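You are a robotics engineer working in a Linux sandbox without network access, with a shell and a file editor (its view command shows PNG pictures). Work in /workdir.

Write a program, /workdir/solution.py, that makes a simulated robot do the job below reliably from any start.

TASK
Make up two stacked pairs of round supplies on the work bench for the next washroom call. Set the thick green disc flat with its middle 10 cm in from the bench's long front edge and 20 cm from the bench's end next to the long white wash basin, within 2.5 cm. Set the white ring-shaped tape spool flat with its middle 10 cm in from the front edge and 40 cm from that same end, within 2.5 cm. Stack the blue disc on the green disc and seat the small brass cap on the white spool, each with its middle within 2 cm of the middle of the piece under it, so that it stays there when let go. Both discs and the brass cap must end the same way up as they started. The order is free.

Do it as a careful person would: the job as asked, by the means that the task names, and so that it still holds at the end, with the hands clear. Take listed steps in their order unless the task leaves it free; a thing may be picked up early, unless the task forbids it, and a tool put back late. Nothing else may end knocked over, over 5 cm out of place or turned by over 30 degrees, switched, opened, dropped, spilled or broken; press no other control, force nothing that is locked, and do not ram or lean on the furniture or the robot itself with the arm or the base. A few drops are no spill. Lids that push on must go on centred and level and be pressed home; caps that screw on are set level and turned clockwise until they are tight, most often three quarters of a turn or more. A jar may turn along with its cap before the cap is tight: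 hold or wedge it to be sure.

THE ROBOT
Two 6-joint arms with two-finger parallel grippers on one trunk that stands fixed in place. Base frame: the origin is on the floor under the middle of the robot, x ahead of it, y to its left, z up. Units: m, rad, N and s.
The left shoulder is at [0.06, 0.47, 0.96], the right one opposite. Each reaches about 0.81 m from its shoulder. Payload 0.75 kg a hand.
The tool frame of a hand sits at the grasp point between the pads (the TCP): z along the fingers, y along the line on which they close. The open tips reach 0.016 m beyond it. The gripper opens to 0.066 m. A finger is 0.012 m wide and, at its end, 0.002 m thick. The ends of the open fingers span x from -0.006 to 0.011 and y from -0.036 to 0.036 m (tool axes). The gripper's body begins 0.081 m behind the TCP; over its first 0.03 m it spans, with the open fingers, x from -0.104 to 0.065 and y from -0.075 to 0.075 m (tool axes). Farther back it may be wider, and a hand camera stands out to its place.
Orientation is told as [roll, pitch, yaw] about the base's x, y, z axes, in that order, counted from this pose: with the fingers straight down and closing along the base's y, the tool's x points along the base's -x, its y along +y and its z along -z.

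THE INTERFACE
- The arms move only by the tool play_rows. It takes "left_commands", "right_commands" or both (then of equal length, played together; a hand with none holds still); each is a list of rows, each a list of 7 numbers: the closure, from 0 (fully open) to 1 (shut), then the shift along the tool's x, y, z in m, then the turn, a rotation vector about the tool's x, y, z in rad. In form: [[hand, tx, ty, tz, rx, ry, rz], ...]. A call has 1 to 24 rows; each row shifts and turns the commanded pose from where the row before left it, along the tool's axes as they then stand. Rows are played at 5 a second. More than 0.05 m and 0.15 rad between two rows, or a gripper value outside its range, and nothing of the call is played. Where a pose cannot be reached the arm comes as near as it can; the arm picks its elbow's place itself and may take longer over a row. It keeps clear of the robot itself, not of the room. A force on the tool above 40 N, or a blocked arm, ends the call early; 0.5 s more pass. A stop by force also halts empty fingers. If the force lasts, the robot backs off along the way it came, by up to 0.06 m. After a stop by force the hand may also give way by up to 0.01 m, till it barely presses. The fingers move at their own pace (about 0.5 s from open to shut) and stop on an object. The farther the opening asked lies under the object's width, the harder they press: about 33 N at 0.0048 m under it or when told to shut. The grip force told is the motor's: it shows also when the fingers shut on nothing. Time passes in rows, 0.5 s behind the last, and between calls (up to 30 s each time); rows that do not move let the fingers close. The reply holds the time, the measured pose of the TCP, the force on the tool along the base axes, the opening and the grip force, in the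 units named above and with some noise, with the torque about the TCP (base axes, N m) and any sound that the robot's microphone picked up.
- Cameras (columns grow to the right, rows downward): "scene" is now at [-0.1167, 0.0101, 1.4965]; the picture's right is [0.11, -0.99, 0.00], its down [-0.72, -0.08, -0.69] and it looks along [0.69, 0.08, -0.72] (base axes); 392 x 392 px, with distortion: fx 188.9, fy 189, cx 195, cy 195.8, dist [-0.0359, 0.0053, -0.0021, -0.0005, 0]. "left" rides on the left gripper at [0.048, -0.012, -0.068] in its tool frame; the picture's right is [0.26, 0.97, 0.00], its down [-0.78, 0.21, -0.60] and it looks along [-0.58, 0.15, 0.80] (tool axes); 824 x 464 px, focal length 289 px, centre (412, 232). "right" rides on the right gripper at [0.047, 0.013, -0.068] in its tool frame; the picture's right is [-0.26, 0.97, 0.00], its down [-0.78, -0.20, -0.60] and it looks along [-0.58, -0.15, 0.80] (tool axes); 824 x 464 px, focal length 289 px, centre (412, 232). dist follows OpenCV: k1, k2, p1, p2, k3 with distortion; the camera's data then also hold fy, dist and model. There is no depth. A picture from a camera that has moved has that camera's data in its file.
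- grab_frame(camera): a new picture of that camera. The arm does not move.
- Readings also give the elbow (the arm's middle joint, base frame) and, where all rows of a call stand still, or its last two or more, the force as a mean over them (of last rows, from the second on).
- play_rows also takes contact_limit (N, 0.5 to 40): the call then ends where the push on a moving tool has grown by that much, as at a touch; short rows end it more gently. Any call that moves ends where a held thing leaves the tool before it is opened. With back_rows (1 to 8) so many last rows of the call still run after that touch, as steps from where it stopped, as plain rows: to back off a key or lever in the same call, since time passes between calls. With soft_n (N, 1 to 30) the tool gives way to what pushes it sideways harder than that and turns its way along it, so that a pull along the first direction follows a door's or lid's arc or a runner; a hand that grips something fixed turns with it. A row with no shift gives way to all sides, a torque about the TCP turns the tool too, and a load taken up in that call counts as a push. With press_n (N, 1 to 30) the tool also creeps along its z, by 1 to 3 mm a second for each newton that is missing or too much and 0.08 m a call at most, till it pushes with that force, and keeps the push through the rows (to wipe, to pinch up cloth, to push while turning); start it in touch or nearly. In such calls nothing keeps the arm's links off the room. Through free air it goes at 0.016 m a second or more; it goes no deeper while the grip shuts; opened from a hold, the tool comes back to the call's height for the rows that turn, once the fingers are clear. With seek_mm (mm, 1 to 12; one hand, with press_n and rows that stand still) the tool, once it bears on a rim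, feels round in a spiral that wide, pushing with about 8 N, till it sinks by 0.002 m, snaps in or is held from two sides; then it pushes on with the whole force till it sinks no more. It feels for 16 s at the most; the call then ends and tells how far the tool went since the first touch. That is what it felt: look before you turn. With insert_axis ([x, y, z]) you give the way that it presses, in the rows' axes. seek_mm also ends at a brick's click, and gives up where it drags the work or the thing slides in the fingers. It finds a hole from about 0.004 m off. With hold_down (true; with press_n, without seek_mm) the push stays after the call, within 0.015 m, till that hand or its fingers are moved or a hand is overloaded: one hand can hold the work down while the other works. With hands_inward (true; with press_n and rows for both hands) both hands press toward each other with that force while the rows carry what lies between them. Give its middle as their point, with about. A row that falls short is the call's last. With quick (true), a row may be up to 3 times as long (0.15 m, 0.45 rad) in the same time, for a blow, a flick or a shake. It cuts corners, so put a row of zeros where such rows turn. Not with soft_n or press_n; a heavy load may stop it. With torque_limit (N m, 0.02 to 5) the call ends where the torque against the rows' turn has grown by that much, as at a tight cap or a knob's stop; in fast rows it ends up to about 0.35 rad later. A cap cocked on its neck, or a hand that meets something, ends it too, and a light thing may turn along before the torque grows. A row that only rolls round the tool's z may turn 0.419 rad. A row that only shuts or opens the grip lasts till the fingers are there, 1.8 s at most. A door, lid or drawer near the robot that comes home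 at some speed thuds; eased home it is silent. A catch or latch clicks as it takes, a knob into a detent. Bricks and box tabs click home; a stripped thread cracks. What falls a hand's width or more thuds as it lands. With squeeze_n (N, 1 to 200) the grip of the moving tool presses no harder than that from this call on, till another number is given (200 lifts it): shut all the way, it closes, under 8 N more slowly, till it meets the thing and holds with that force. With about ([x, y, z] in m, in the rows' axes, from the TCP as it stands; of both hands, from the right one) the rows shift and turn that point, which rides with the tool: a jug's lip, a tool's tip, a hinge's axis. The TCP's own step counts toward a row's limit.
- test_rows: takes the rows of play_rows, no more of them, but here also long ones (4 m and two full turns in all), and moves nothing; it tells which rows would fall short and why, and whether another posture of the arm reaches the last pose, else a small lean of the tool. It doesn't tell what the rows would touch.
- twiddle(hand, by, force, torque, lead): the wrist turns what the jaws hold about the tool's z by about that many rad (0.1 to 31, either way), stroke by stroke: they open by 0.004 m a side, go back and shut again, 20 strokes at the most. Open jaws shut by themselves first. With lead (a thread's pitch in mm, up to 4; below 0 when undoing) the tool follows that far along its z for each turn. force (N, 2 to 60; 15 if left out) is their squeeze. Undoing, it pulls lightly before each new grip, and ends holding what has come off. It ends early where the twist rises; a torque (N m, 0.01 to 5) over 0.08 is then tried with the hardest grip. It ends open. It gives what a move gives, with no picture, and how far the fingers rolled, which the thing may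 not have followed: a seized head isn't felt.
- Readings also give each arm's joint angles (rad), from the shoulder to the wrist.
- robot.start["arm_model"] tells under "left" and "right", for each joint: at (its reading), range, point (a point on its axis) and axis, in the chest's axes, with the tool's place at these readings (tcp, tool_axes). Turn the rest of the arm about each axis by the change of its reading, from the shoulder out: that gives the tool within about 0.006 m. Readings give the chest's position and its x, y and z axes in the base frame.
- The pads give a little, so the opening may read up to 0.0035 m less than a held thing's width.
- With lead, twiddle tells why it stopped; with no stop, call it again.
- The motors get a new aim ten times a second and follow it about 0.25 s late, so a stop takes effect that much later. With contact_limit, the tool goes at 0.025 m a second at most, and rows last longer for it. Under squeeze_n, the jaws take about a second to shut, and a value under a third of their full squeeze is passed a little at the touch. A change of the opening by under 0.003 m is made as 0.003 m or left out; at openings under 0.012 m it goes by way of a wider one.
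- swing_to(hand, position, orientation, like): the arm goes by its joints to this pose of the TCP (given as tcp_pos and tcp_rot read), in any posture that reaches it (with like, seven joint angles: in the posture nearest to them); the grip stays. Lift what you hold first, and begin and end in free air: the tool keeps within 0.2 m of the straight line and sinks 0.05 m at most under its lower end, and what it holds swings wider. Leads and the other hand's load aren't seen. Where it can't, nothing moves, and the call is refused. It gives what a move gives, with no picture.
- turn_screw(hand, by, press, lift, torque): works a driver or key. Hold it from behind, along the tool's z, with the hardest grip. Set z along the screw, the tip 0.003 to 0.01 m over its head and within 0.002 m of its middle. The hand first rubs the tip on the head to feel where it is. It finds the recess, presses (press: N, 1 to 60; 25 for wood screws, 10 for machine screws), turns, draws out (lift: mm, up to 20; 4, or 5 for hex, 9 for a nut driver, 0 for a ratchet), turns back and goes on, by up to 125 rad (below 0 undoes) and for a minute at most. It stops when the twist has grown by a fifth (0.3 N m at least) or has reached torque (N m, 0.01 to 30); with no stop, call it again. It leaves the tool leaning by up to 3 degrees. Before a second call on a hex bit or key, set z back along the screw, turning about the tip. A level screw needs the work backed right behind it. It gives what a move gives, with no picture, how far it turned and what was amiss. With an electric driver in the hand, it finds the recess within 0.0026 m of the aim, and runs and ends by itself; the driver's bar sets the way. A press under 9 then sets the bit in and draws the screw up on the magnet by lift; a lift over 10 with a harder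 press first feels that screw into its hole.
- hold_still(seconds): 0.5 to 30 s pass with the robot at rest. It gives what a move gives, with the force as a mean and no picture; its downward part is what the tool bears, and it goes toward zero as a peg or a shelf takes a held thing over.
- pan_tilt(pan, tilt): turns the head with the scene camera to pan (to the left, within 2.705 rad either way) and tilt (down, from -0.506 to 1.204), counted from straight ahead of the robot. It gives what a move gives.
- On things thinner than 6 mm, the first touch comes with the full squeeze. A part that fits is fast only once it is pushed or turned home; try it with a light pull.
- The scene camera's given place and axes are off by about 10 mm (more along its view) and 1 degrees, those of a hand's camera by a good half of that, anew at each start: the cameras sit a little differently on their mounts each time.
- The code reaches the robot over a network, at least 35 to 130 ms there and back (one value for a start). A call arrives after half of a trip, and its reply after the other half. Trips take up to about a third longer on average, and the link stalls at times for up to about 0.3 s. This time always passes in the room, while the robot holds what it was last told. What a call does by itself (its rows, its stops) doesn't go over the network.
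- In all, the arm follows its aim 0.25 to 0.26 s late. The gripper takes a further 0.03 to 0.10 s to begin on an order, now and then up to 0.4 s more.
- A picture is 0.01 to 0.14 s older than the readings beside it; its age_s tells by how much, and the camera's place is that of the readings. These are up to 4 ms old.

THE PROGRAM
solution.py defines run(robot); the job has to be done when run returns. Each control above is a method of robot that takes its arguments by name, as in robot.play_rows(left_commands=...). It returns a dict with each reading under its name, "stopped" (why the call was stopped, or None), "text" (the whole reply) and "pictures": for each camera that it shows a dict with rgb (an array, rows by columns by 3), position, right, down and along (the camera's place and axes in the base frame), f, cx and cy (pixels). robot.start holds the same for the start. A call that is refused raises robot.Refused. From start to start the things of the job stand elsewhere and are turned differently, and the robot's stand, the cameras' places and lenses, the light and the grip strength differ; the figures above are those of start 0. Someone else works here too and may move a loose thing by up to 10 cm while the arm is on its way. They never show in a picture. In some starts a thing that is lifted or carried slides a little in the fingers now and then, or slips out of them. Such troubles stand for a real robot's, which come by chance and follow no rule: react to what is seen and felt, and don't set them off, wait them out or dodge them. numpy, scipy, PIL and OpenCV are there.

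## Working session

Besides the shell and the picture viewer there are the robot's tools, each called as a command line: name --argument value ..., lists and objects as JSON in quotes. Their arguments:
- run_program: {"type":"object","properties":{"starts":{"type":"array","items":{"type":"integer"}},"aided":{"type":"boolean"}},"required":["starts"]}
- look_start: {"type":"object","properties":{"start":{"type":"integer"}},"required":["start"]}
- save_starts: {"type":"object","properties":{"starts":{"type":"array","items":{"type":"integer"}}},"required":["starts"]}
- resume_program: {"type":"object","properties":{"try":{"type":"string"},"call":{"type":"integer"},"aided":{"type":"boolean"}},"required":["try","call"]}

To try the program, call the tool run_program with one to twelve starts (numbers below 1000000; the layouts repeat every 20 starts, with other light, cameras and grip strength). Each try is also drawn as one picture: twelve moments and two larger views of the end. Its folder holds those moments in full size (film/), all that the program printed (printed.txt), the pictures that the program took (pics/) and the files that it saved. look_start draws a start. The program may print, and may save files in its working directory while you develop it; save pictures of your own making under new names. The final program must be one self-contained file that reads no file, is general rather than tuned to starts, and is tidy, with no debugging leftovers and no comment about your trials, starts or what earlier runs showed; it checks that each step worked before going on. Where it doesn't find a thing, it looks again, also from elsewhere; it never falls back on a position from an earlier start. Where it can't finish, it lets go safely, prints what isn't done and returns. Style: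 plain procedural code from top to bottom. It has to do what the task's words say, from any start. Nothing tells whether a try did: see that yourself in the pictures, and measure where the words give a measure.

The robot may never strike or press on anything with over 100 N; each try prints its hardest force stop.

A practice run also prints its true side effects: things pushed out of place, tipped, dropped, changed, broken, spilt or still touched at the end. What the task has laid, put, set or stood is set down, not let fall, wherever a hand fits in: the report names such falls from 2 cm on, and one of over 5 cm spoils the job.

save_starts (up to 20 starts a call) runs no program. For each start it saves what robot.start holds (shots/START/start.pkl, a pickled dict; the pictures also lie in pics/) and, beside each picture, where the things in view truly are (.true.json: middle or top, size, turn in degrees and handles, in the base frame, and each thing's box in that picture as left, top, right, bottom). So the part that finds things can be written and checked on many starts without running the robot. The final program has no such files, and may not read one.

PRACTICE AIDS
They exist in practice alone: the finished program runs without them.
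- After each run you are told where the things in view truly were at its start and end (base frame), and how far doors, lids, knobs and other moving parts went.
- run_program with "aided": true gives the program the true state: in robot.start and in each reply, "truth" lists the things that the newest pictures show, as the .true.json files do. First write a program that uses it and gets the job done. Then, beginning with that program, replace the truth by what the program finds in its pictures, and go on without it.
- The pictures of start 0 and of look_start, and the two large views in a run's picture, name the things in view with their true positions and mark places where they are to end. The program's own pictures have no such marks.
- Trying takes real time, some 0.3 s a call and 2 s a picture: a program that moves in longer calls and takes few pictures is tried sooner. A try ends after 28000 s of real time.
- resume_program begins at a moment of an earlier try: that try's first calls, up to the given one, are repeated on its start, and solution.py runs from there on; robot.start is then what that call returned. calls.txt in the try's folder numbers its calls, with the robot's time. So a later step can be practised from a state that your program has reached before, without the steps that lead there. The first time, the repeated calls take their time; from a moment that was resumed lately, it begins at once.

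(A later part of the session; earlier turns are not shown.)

View /workdir/pics/l0.png

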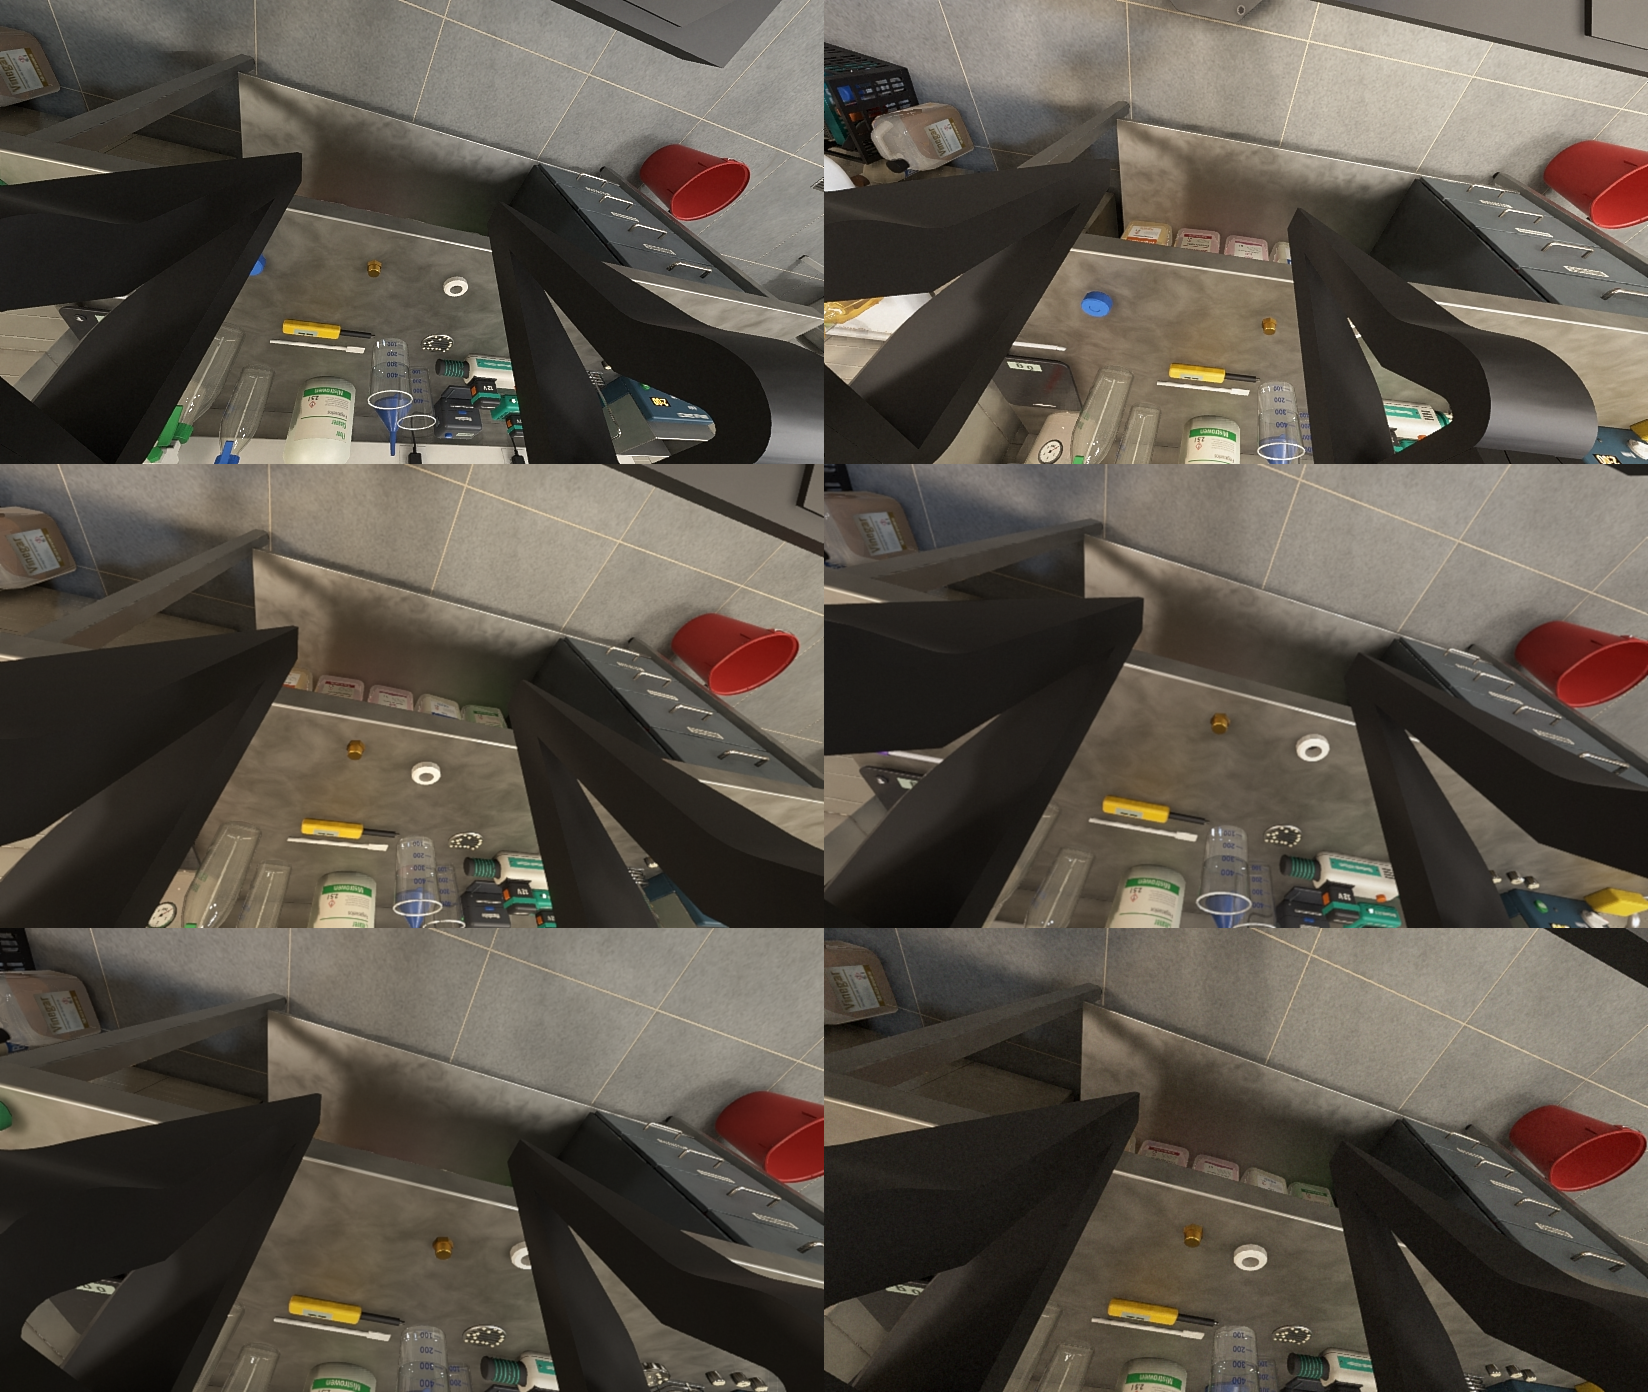

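View /workdir/pics/s3.png

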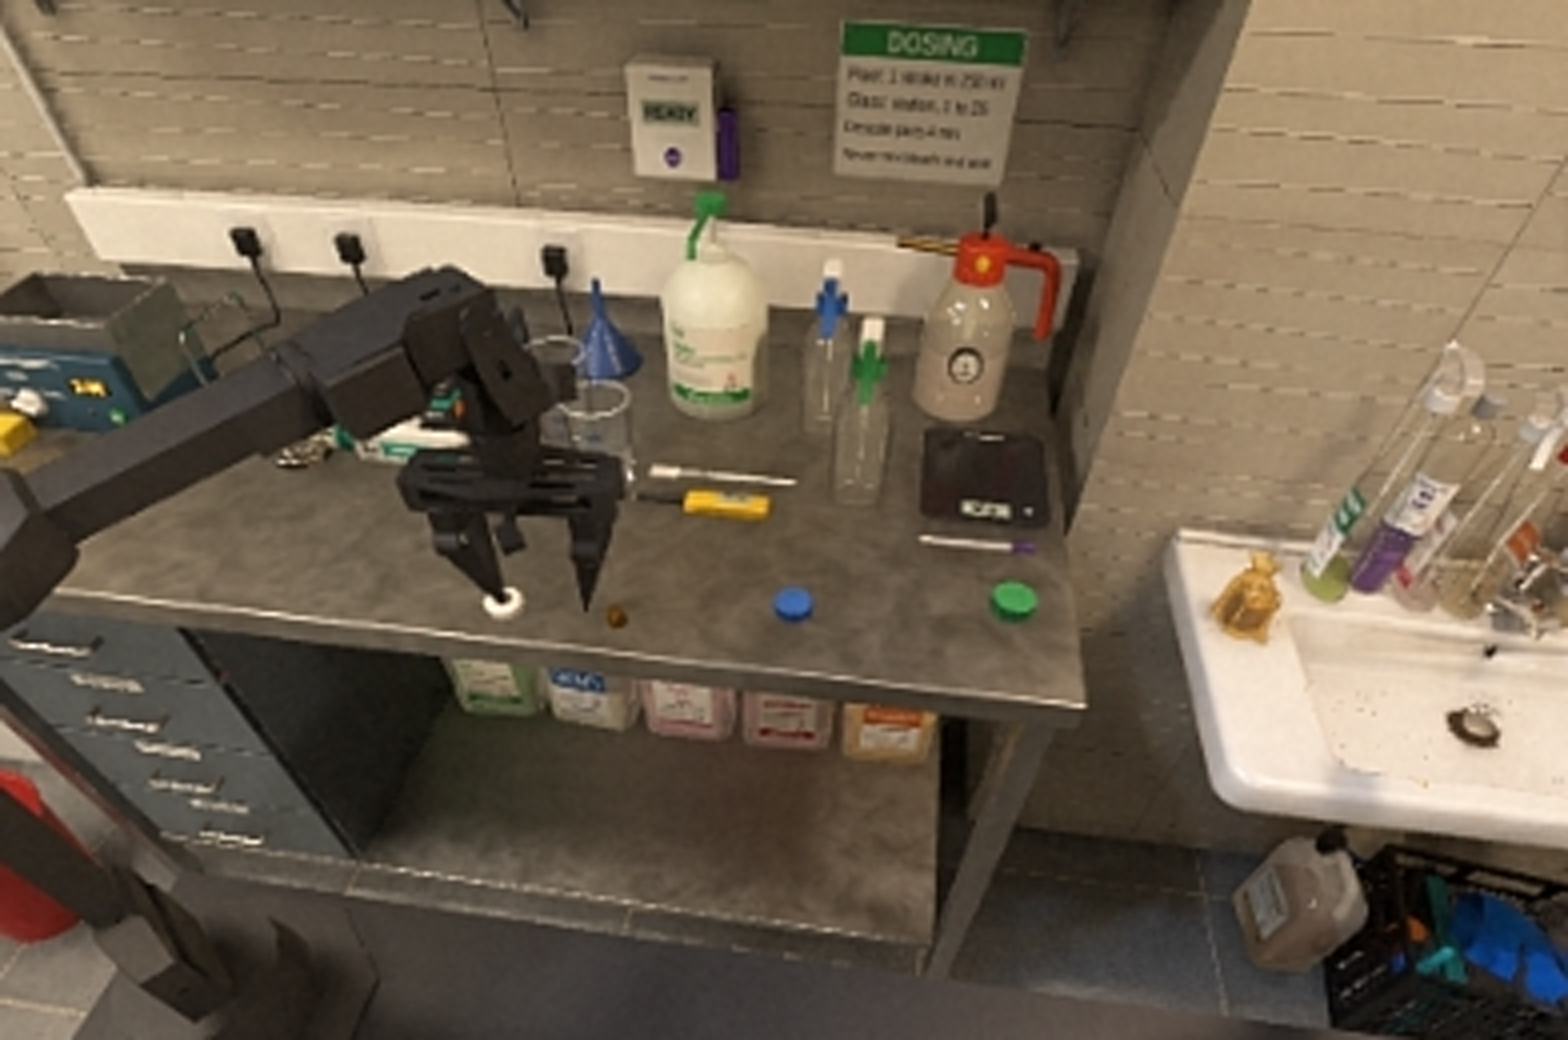

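look_start --start 2

```text
clock: 0.0
left_tcp_pos: [0.2752, 0.0914, 1.0847]
left_tcp_rot: [0.011, 0.005, -0.002]
left_wrist_force: [-0.4, 0.0, 0.1]
left_wrist_torque: [-0.03, 0.0, -0.04]
left_opening: 0.0659
left_grasp_force: 0.1
left_joint angles: [1.054, 0.29, 0.0, 1.1, 0.0, 1.763, 1.051]
left_elbow: [0.1309, 0.346, 1.2299]
right_tcp_pos: [0.299, -0.7433, 1.0201]
right_tcp_rot: [0.026, 0.024, 0.0]
right_wrist_force: [-0.4, 0.3, 0.6]
right_wrist_torque: [0.0, -0.06, 0.02]
right_opening: 0.0659
right_grasp_force: 0.1
right_joint angles: [-0.852, 0.044, 0.0, 1.653, -0.002, 1.482, -0.852]
right_elbow: [0.108, -0.5249, 1.2569]
chest position: [0.0, 0.0, 0.9599]
chest axes: [[1.0, 0.0, 0.0], [0.0, 1.0, 0.0], [0.0, 0.0, 1.0]]
head pan, tilt: [-0.147, 0.606]
pictures: runs/002_start2/pics/000_scene.png, runs/002_start2/pics/000_right.png, runs/002_start2/pics/000_left.png
```

View /workdir/runs/002_start2/pics/000_left.png

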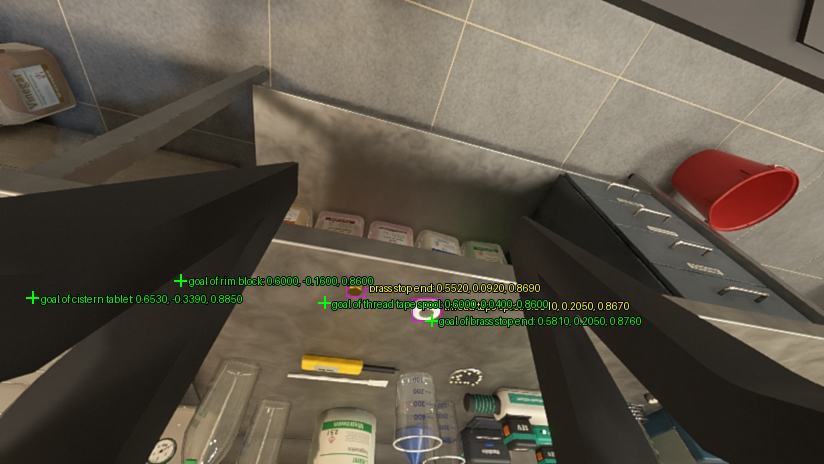

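```bash
cd /workdir; ls -R runs; python3 -c "
import pickle,numpy as np,json,cv2
ims=[]
for i in [4,10,14,16]:
    s=pickle.load(open(f'shots/{i}/start.pkl','rb'))
    ims.append(s['pictures']['right']['rgb'][:,:,::-1])
cv2.imwrite('pics/r0.png',np.vstack([np.hstack(ims[j*2:j*2+2]) for j in range(2)]))
for i in range(20):
    s=pickle.load(open(f'shots/{i}/start.pkl','rb'))
    p=s['pictures']['scene']
    print(i,p['position'],p['f'],p['fy'],p['cx'],p['cy'],p['dist'],s['pictures']['left']['f'],s['pictures']['right']['f'])
"
```

```text
runs:
002_start2

runs/002_start2:
pics

runs/002_start2/pics:
000_left.json
000_left.png
000_right.json
000_right.png
000_scene.json
000_scene.png
0 [-0.1167  0.0101  1.4965] 188.9 189.0 195.0 195.8 [-0.0359  0.0053 -0.0021 -0.0005  0.    ] 288.6 288.6
1 [-0.1041  0.0047  1.5224] 195.5 195.6 195.0 195.8 [-0.0359  0.0053 -0.0021 -0.0005  0.    ] 288.6 288.6
2 [-0.1074 -0.0147  1.5157] 182.2 182.3 195.0 195.8 [-0.0359  0.0053 -0.0021 -0.0005  0.    ] 288.6 288.6
3 [-0.1232  0.011   1.4877] 202.3 202.4 195.0 195.8 [-0.0359  0.0053 -0.0021 -0.0005  0.    ] 288.6 288.6
4 [-0.1109  0.0133  1.5074] 172.7 172.8 195.0 195.8 [-0.0359  0.0053 -0.0021 -0.0005  0.    ] 288.6 288.6
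5 [-0.1172  0.0085  1.4955] 193.0 193.1 195.0 195.8 [-0.0359  0.0053 -0.0021 -0.0005  0.    ] 288.6 288.6
6 [-0.1082  0.021   1.5167] 186.9 187.0 195.0 195.8 [-0.0359  0.0053 -0.0021 -0.0005  0.    ] 288.6 288.6
7 [-0.1113  0.0092  1.5056] 167.7 167.8 195.0 195.8 [-0.0359  0.0053 -0.0021 -0.0005  0.    ] 288.6 288.6
8 [-0.1091  0.0094  1.5103] 179.9 180.0 195.0 195.8 [-0.0359  0.0053 -0.0021 -0.0005  0.    ] 288.6 288.6
9 [-0.1165  0.019   1.4991] 183.8 183.9 195.0 195.8 [-0.0359  0.0053 -0.0021 -0.0005  0.    ] 288.6 288.6
10 [-0.1068 -0.0088  1.5155] 158.8 158.9 195.0 195.8 [-0.0359  0.0053 -0.0021 -0.0005  0.    ] 288.6 288.6
11 [-0.1098  0.0065  1.5083] 184.8 184.9 195.0 195.8 [-0.0359  0.0053 -0.0021 -0.0005  0.    ] 288.6 288.6
12 [-0.1182  0.013   1.4949] 209.8 209.9 195.0 195.8 [-0.0359  0.0053 -0.0021 -0.0005  0.    ] 288.6 288.6
13 [-0.1108  0.0138  1.5079] 190.7 190.8 195.0 195.8 [-0.0359  0.0053 -0.0021 -0.0005  0.    ] 288.6 288.6
14 [-0.0999  0.0123  1.5212] 166.7 166.8 195.0 195.8 [-0.0359  0.0053 -0.0021 -0.0005  0.    ] 288.6 288.6
15 [-1.1760e-01 -9.0000e-04  1.4944e+00] 200.5 200.7 195.0 195.8 [-0.0359  0.0053 -0.0021 -0.0005  0.    ] 288.6 288.6
16 [-0.1203 -0.0179  1.493 ] 168.8 168.9 195.0 195.8 [-0.0359  0.0053 -0.0021 -0.0005  0.    ] 288.6 288.6
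17 [-0.1087  0.0049  1.5104] 187.8 187.9 195.0 195.8 [-0.0359  0.0053 -0.0021 -0.0005  0.    ] 288.6 288.6
18 [-0.1039 -0.0022  1.5228] 164.9 165.0 195.0 195.8 [-0.0359  0.0053 -0.0021 -0.0005  0.    ] 288.6 288.6
19 [-0.121   0.0088  1.4901] 207.7 207.8 195.0 195.8 [-0.0359  0.0053 -0.0021 -0.0005  0.    ] 288.6 288.6
```

View /workdir/pics/r0.png

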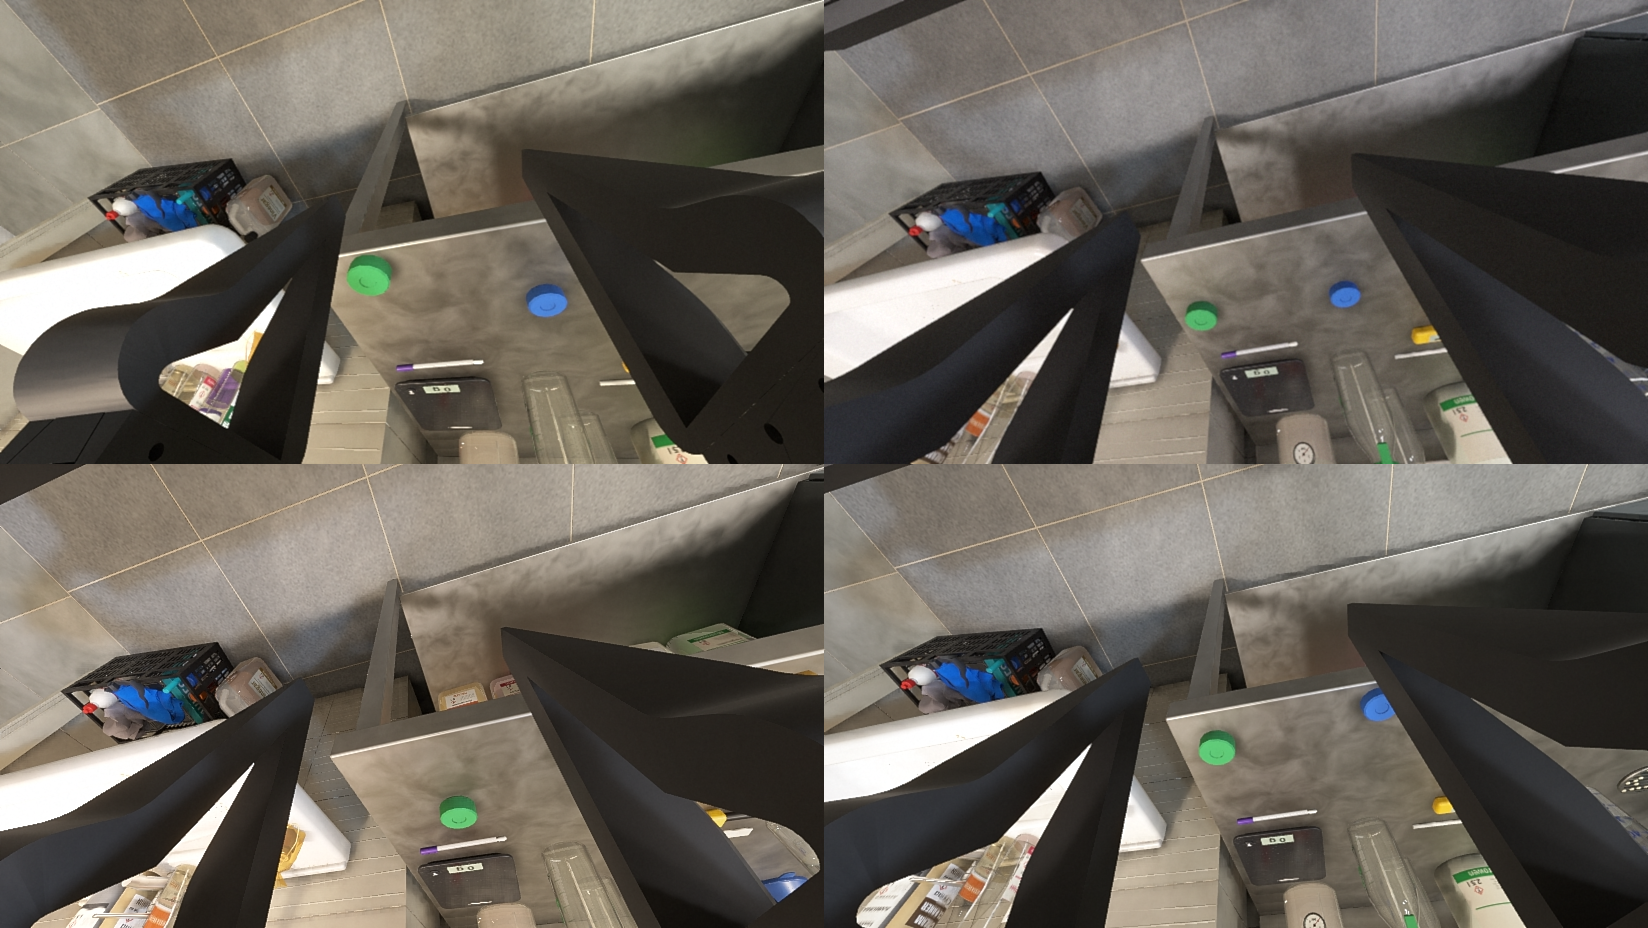

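```bash
mkdir -p /workdir/dev; cd /workdir; cat > dev/explore1.py <<'EOF'
import numpy as np, pickle, time
from scipy.spatial.transform import Rotation as Rot
R0=np.diag([-1.,1,-1])
SH={'left':np.array([.06,.47,.96]),'right':np.array([.06,-.47,.96])}
LOG=[]
def rot(rpy): return Rot.from_euler('xyz',rpy).as_matrix()@R0
def pose(r,h): return np.array(r[h+'_tcp_pos']),rot(r[h+'_tcp_rot'])
def rows_to(p,R,p1,R1,g,step=.03,ang=.12):
    rv=Rot.from_matrix(R.T@R1).as_rotvec()
    n=int(max(1,np.ceil(np.linalg.norm(p1-p)/step),np.ceil(np.linalg.norm(rv)/ang)))
    out=[]
    for i in range(n):
        Ri=R@Rot.from_rotvec(rv*i/n).as_matrix()
        out.append([g]+list(map(float,Ri.T@(p1-p)/n))+list(map(float,rv/n)))
    return out
def run(robot):
    r=robot.start
    cmd={h:pose(r,h) for h in SH}
    def go(h,p,tilt,dyaw=0,g=0,tag=''):
        p=np.array(p,float)
        yaw=np.arctan2(p[1]-SH[h][1],p[0]-SH[h][0])+dyaw
        R=rot([0,-np.radians(tilt),yaw])
        rows=rows_to(*cmd[h],p,R,g)
        t=time.time()
        for i in range(0,len(rows),24):
            r=robot.play_rows(**{h+'_commands':rows[i:i+24]})
        cmd[h]=(p,R)
        pm,Rm=pose(r,h)
        print(h,p,tilt,'err',np.round(pm-p,4),np.round(np.degrees(Rot.from_matrix(Rm@R.T).as_rotvec()),2),r['stopped'],r[h+'_wrist_force'],list(r.get('pictures',{})),round(time.time()-t,1),r['clock'])
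        LOG.append(dict(hand=h,cmd=(p,R),r=r,tag=tag))
        if h not in r.get('pictures',{}):
            r2=robot.grab_frame(camera=h)
            LOG.append(dict(hand=h,cmd=(p,R),r=r2,tag=tag))
        return r
    r=go('left',[.36,.25,1.10],0)
    print(r['text']); print(list(r))
    for p,t in [([.45,.3,1.05],0),([.5,.3,1.0],0),([.5,.2,1.0],10),([.52,.15,.97],20),([.53,.15,.95],30),([.55,.13,.94],40),([.5,.35,.96],10),([.5,.35,.96],25),([.45,.2,1.05],-10),([.3,.5,1.1],0)]:
        go('left',p,t)
    for g in (.3,.6,1,0): go('left',[.3,.5,1.1],0,g=g)
    r=robot.grab_frame(camera='scene'); LOG.append(dict(hand='scene',r=r)); print(r['text'])
    for p,t in [([.35,-.4,1.12],0),([.4,-.2,1.10],0),([.45,-.15,1.05],0),([.5,-.25,1.0],0),([.5,-.1,1.0],10),([.52,-.08,.97],20),([.53,-.03,.95],30),([.55,0,.94],45),([.5,-.26,.95],10),([.5,-.26,.95],25),([.4,-.1,1.05],-10),([.3,-.4,1.12],0)]:
        go('right',p,t)
    pickle.dump((robot.start,LOG),open('log.pkl','wb'))
EOF
cp dev/explore1.py solution.py
```

```text
(no output)
```

run_program --starts '[0]' --aided true

```text
start 0: the program ran to its end; ended at 44 s after 55 calls; force stops 0; side effects: none; picture: runs/003_start0/film.png
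truly, at the start (base frame, m): rim block middle [0.563, -0.231, 0.871], turned 148.0 degrees; thread tape spool middle [0.592, 0.421, 0.867], turned -105.0 degrees; cistern tablet middle [0.615, 0.074, 0.869], turned 67.0 degrees; brass stop end middle [0.582, 0.268, 0.869], turned 98.0 degrees
truly, at the end (base frame, m): rim block middle [0.563, -0.231, 0.871], turned 148.0 degrees; thread tape spool middle [0.592, 0.421, 0.867], turned -105.0 degrees; cistern tablet middle [0.615, 0.074, 0.869], turned 67.0 degrees; brass stop end middle [0.582, 0.268, 0.869], turned 98.0 degrees
truly, parts that move: floor cleaner trigger turns from 0 (shut) to 20 (open) degrees: -0 at the start, -0 to -0 on the way, -0 at the end; glass cleaner trigger turns from 0 (shut) to 20 (open) degrees: -0 at the start, -0 to -0 on the way, -0 at the end; kitchen scale tare button slides from 0 (shut) to 2 (open) mm: -0 at the start, -0 to -0 on the way, -0 at the end
[-0.38 -0.08  0.23] None [4.8, -2.6, 6.6] [] 0.6 7.1
left [0.53 0.15 0.95] 30 err [ 0.0014 -0.0024 -0.0149] [ 0.95  2.03 -0.15] None [18.7, -14.0, 0.7] [] 0.6 8.2
left [0.55 0.13 0.94] 40 err [ 0.0018  0.0032 -0.0032] [0.27 0.94 0.12] None [9.7, -7.0, 2.0] [] 0.5 9.2
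left [0.5  0.35 0.96] 10 err [ 0.0006 -0.0031 -0.0119] [-0.37  1.02 -0.15] None [17.0, -5.0, -0.6] [] 1.1 11.4
left [0.5  0.35 0.96] 25 err [ 0.0001 -0.0012 -0.0092] [-0.24  1.51 -0.04] None [15.5, -5.9, 0.8] [] 0.7 12.9
left [0.45 0.2  1.05] -10 err [-0.0005  0.0032  0.0006] [-0.27 -0.2   0.39] None [-20.5, 14.0, -10.6] [] 1.0 14.9
left [0.3 0.5 1.1] 0 err [ 0.0027  0.0001 -0.004 ] [-0.83  0.19 -0.25] None [12.1, 1.3, 6.2] [] 1.5 17.9
left [0.3 0.5 1.1] 0 err [ 0.0018  0.001  -0.0044] [-0.9   0.23 -0.02] None [10.2, 1.3, 5.2] [] 0.5 19.0
left [0.3 0.5 1.1] 0 err [ 0.0016  0.001  -0.0045] [-0.96  0.28 -0.02] None [10.4, 1.7, 3.5] [] 0.5 20.0
left [0.3 0.5 1.1] 0 err [ 0.0014  0.001  -0.0046] [-0.96  0.28 -0.02] None [8.9, 1.0, 3.5] [] 0.5 21.1
left [0.3 0.5 1.1] 0 err [ 0.0011  0.0012 -0.0047] [-0.97  0.4  -0.02] None [8.5, 1.4, 3.7] [] 0.5 22.3
taken
right [ 0.35 -0.4   1.12] 0 err [-0.0023 -0.0018 -0.0018] [-0.61 -0.38  0.01] None [-11.7, -3.8, -11.5] [] 1.3 25.0
right [ 0.4 -0.2  1.1] 0 err [-0.0053 -0.0027 -0.0053] [-1.21 -0.22 -0.35] None [-16.4, -12.4, -13.0] [] 1.0 27.1
right [ 0.45 -0.15  1.05] 0 err [-0.0022 -0.0026 -0.0043] [-1.5   0.11 -0.34] None [-20.9, -17.6, -14.0] [] 0.6 28.3
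right [ 0.5  -0.25  1.  ] 0 err [-0.0006  0.0007 -0.0184] [-1.87  1.3   0.15] None [23.3, 12.8, 5.4] [] 0.7 30.0
right [ 0.5 -0.1  1. ] 10 err [-0.0021 -0.0012 -0.0067] [-1.53  0.33 -0.23] None [-23.5, -20.6, -10.3] [] 0.8 31.7
right [ 0.52 -0.08  0.97] 20 err [-0.0007 -0.0022 -0.0266] [-2.87  1.77 -0.01] None [25.7, 21.7, 2.9] [] 0.5 32.7
right [ 0.53 -0.03  0.95] 30 err [ 0.0002 -0.0043 -0.0054] [-1.46  0.09  0.04] None [-5.4, -4.7, 3.0] [] 0.5 33.8
right [0.55 0.   0.94] 45 err [ 0.0004 -0.0035 -0.007 ] [-1.25  0.17 -0.05] None [6.6, 7.0, 5.6] [] 0.6 35.0
right [ 0.5  -0.26  0.95] 10 err [ 0.0036  0.0016 -0.0154] [-1.32  0.93  0.08] None [14.5, 7.1, -2.1] [] 1.3 37.6
right [ 0.5  -0.26  0.95] 25 err [ 0.0008 -0.0014 -0.0139] [-1.85  1.42 -0.14] None [16.9, 7.4, 0.6] [] 0.5 38.9
right [ 0.4  -0.1   1.05] -10 err [-0.0011 -0.0009 -0.0077] [-1.08 -0.62 -0.28] None [-9.6, -11.0, -4.4] [] 0.9 41.3
right [ 0.3  -0.4   1.12] 0 err [ 0.0035  0.001  -0.0009] [-0.88 -0.26  0.24] None [10.5, 4.3, 8.0] [] 1.2 44.1
```

View /workdir/runs/003_start0/film.png

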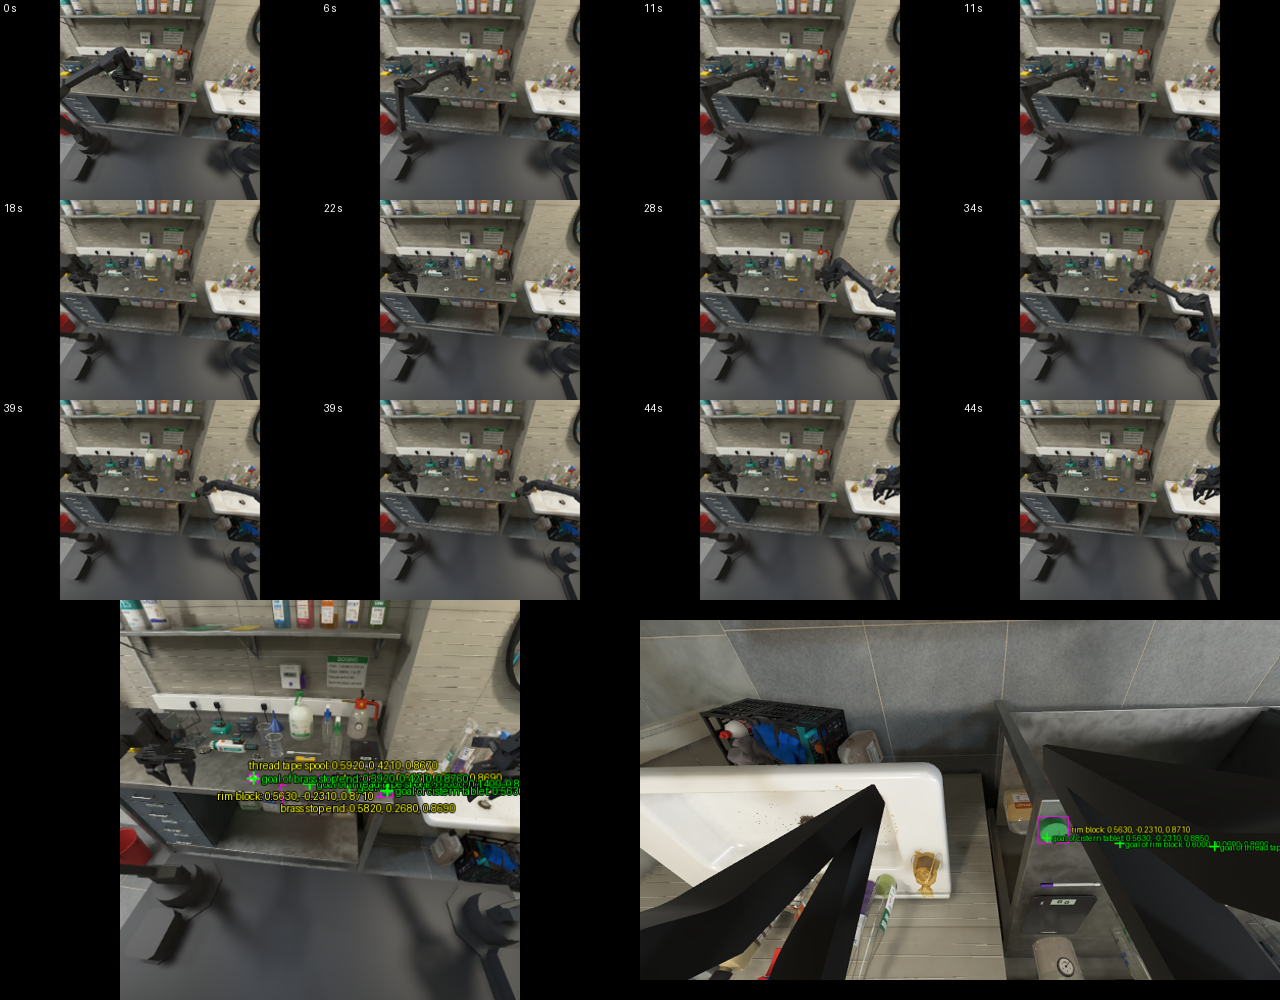

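```bash
cd /workdir/runs/003_start0; ls . film pics | head -120; head -40 printed.txt; head -20 calls.txt
```

```text
.:
calls.txt
film
film.png
log.pkl
pics
printed.txt
solution.py

film:
00_0s.png
01_6s.png
02_11s.png
03_11s.png
04_18s.png
05_22s.png
06_28s.png
07_34s.png
08_39s.png
09_39s.png
10_44s.png
11_44s.png

pics:
000_left.json
000_left.png
000_right.json
000_right.png
000_scene.json
000_scene.png
002_left.json
002_left.png
004_left.json
004_left.png
006_left.json
006_left.png
009_left.json
009_left.png
011_left.json
011_left.png
013_left.json
013_left.png
015_left.json
015_left.png
018_left.json
018_left.png
020_left.json
020_left.png
022_left.json
022_left.png
025_left.json
025_left.png
027_left.json
027_left.png
029_left.json
029_left.png
031_left.json
031_left.png
033_left.json
033_left.png
034_scene.json
034_scene.png
036_right.json
036_right.png
038_right.json
038_right.png
041_right.json
041_right.png
043_right.json
043_right.png
045_right.json
045_right.png
047_right.json
047_right.png
050_right.json
050_right.png
052_right.json
052_right.png
054_right.json
054_right.png
057_right.json
057_right.png
059_right.json
059_right.png
062_right.json
062_right.png
left [0.36 0.25 1.1 ] 0 err [-0.0035  0.0004  0.0029] [-0.07  0.19  0.21] None [-10.0, 5.6, -6.6] [] 1.0 1.8
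clock: 1.8
left_tcp_pos: [0.3565, 0.2504, 1.1029]
left_tcp_rot: [-0.003, 0.002, -0.629]
left_wrist_force: [-10.0, 5.6, -6.6]
left_wrist_torque: [0.2, 0.3, 0.04]
left_opening: 0.0659
left_grasp_force: 0.1
left_joint angles: [0.635, 0.044, 0.0, 1.375, 0.003, 1.724, 0.007]
left_elbow: [0.1181, 0.4271, 1.2567]
right_tcp_pos: [0.3646, -0.6679, 1.0206]
right_tcp_rot: [0.021, 0.028, -0.002]
right_wrist_force: [2.6, 0.1, 1.3]
right_wrist_torque: [0.01, 0.15, -0.02]
right_opening: 0.0659
right_grasp_force: 0.1
right_joint angles: [-0.578, 0.044, 0.0, 1.651, 0.002, 1.484, -0.578]
right_elbow: [0.1211, -0.5101, 1.2572]
left joints allow a turn about the tool's z of: [2.967, -2.967]
chest position: [0.0, 0.0001, 0.96]
chest axes: [[1.0, 0.0, 0.0], [0.0, 1.0, 0.0], [0.0, 0.0, 1.0]]
head pan, tilt: [0.11, 0.806]
['stopped', 'text', 'clock', 'left_tcp_pos', 'left_tcp_rot', 'left_wrist_force', 'left_wrist_torque', 'left_opening', 'left_grasp_force', 'left_joint angles', 'left_elbow', 'right_tcp_pos', 'right_tcp_rot', 'right_wrist_force', 'right_wrist_torque', 'right_opening', 'right_grasp_force', 'right_joint angles', 'right_elbow', "left joints allow a turn about the tool's z of", 'chest position', 'chest axes', 'head pan, tilt', 'truth', 'pictures']
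left [0.45 0.3  1.05] 0 err [-0.0025  0.0003  0.001 ] [-0.17  0.33 -0.34] None [-15.6, 6.5, -7.2] [] 0.7 3.2
left [0.5 0.3 1. ] 0 err [-0.0032 -0.0016  0.0005] [-0.06  0.64 -0.47] None [-18.4, 6.1, -5.0] [] 0.6 4.5
left [0.5 0.2 1. ] 10 err [-0.0009  0.0028  0.    ] [-0.24  0.58  0.28] None [-17.7, 11.1, -5.8] [] 0.7 5.9
left [0.52 0.15 0.97] 20 err [0.0012 0.0018 0.0052] [-0.38 -0.08  0.23] None [4.8, -2.6, 6.6] [] 0.6 7.1
left [0.53 0.15 0.95] 30 err [ 0.0014 -0.0024 -0.0149] [ 0.95  2.03 -0.15] None [18.7, -14.0, 0.7] [] 0.6 8.2
left [0.55 0.13 0.94] 40 err [ 0.0018  0.0032 -0.0032] [0.27 0.94 0.12] None [9.7, -7.0, 2.0] [] 0.5 9.2
left [0.5  0.35 0.96] 10 err [ 0.0006 -0.0031 -0.0119] [-0.37  1.02 -0.15] None [17.0, -5.0, -0.6] [] 1.1 11.4
left [0.5  0.35 0.96] 25 err [ 0.0001 -0.0012 -0.0092] [-0.24  1.51 -0.04] None [15.5, -5.9, 0.8] [] 0.7 12.9
left [0.45 0.2  1.05] -10 err [-0.0005  0.0032  0.0006] [-0.27 -0.2   0.39] None [-20.5, 14.0, -10.6] [] 1.0 14.9
left [0.3 0.5 1.1] 0 err [ 0.0027  0.0001 -0.004 ] [-0.83  0.19 -0.25] None [12.1, 1.3, 6.2] [] 1.5 17.9
left [0.3 0.5 1.1] 0 err [ 0.0018  0.001  -0.0044] [-0.9   0.23 -0.02] None [10.2, 1.3, 5.2] [] 0.5 19.0
left [0.3 0.5 1.1] 0 err [ 0.0016  0.001  -0.0045] [-0.96  0.28 -0.02] None [10.4, 1.7, 3.5] [] 0.5 20.0
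left [0.3 0.5 1.1] 0 err [ 0.0014  0.001  -0.0046] [-0.96  0.28 -0.02] None [8.9, 1.0, 3.5] [] 0.5 21.1
left [0.3 0.5 1.1] 0 err [ 0.0011  0.0012 -0.0047] [-0.97  0.4  -0.02] None [8.5, 1.4, 3.7] [] 0.5 22.3
taken
right [ 0.35 -0.4   1.12] 0 err [-0.0023 -0.0018 -0.0018] [-0.61 -0.38  0.01] None [-11.7, -3.8, -11.5] [] 1.3 25.0
right [ 0.4 -0.2  1.1] 0 err [-0.0053 -0.0027 -0.0053] [-1.21 -0.22 -0.35] None [-16.4, -12.4, -13.0] [] 1.0 27.1
1 1.8 s play_rows
2 1.9 s grab_frame
3 3.2 s play_rows
4 3.3 s grab_frame
5 4.5 s play_rows
6 4.5 s grab_frame
7 5.9 s play_rows
8 6.0 s grab_frame
9 7.1 s play_rows
10 7.2 s grab_frame
11 8.2 s play_rows
12 8.2 s grab_frame
13 9.2 s play_rows
14 9.2 s grab_frame
15 11.4 s play_rows
16 11.5 s grab_frame
17 12.9 s play_rows
18 12.9 s grab_frame
19 14.9 s play_rows
20 14.9 s grab_frame
```

```bash
cd /workdir; cat > dev/mont.py <<'EOF'
import sys,cv2,numpy as np,glob
def mont(files,out,cols=2,scale=1.0):
    ims=[]
    for f in files:
        im=cv2.imread(f)
        if im.shape[:2]!=(464,824):
            c=np.zeros((464,824,3),np.uint8); s=min(464/im.shape[0],824/im.shape[1]); im=cv2.resize(im,None,fx=s,fy=s); c[:im.shape[0],:im.shape[1]]=im[:464,:824]; im=c
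        cv2.putText(im,f.split('/')[-1][:-4],(5,20),0,.7,(0,255,255),2)
        ims.append(cv2.resize(im,None,fx=scale,fy=scale,interpolation=cv2.INTER_AREA))
    while len(ims)%cols: ims.append(ims[0]*0)
    cv2.imwrite(out,np.vstack([np.hstack(ims[i:i+cols]) for i in range(0,len(ims),cols)]))
if __name__=='__main__':
    mont(sys.argv[4:],sys.argv[1],int(sys.argv[2]),float(sys.argv[3]))
EOF
P=runs/003_start0/pics; python3 dev/mont.py pics/a.png 2 1 $P/00[469]_left.png $P/01[1358]_left.png $P/020_left.png;  python3 dev/mont.py pics/b.png 2 1 $P/04[1357]_right.png $P/05[0247]_right.png; python3 dev/mont.py pics/c.png 2 1 $P/02[579]_left.png $P/031_left.png
```

```text
(no output)
```

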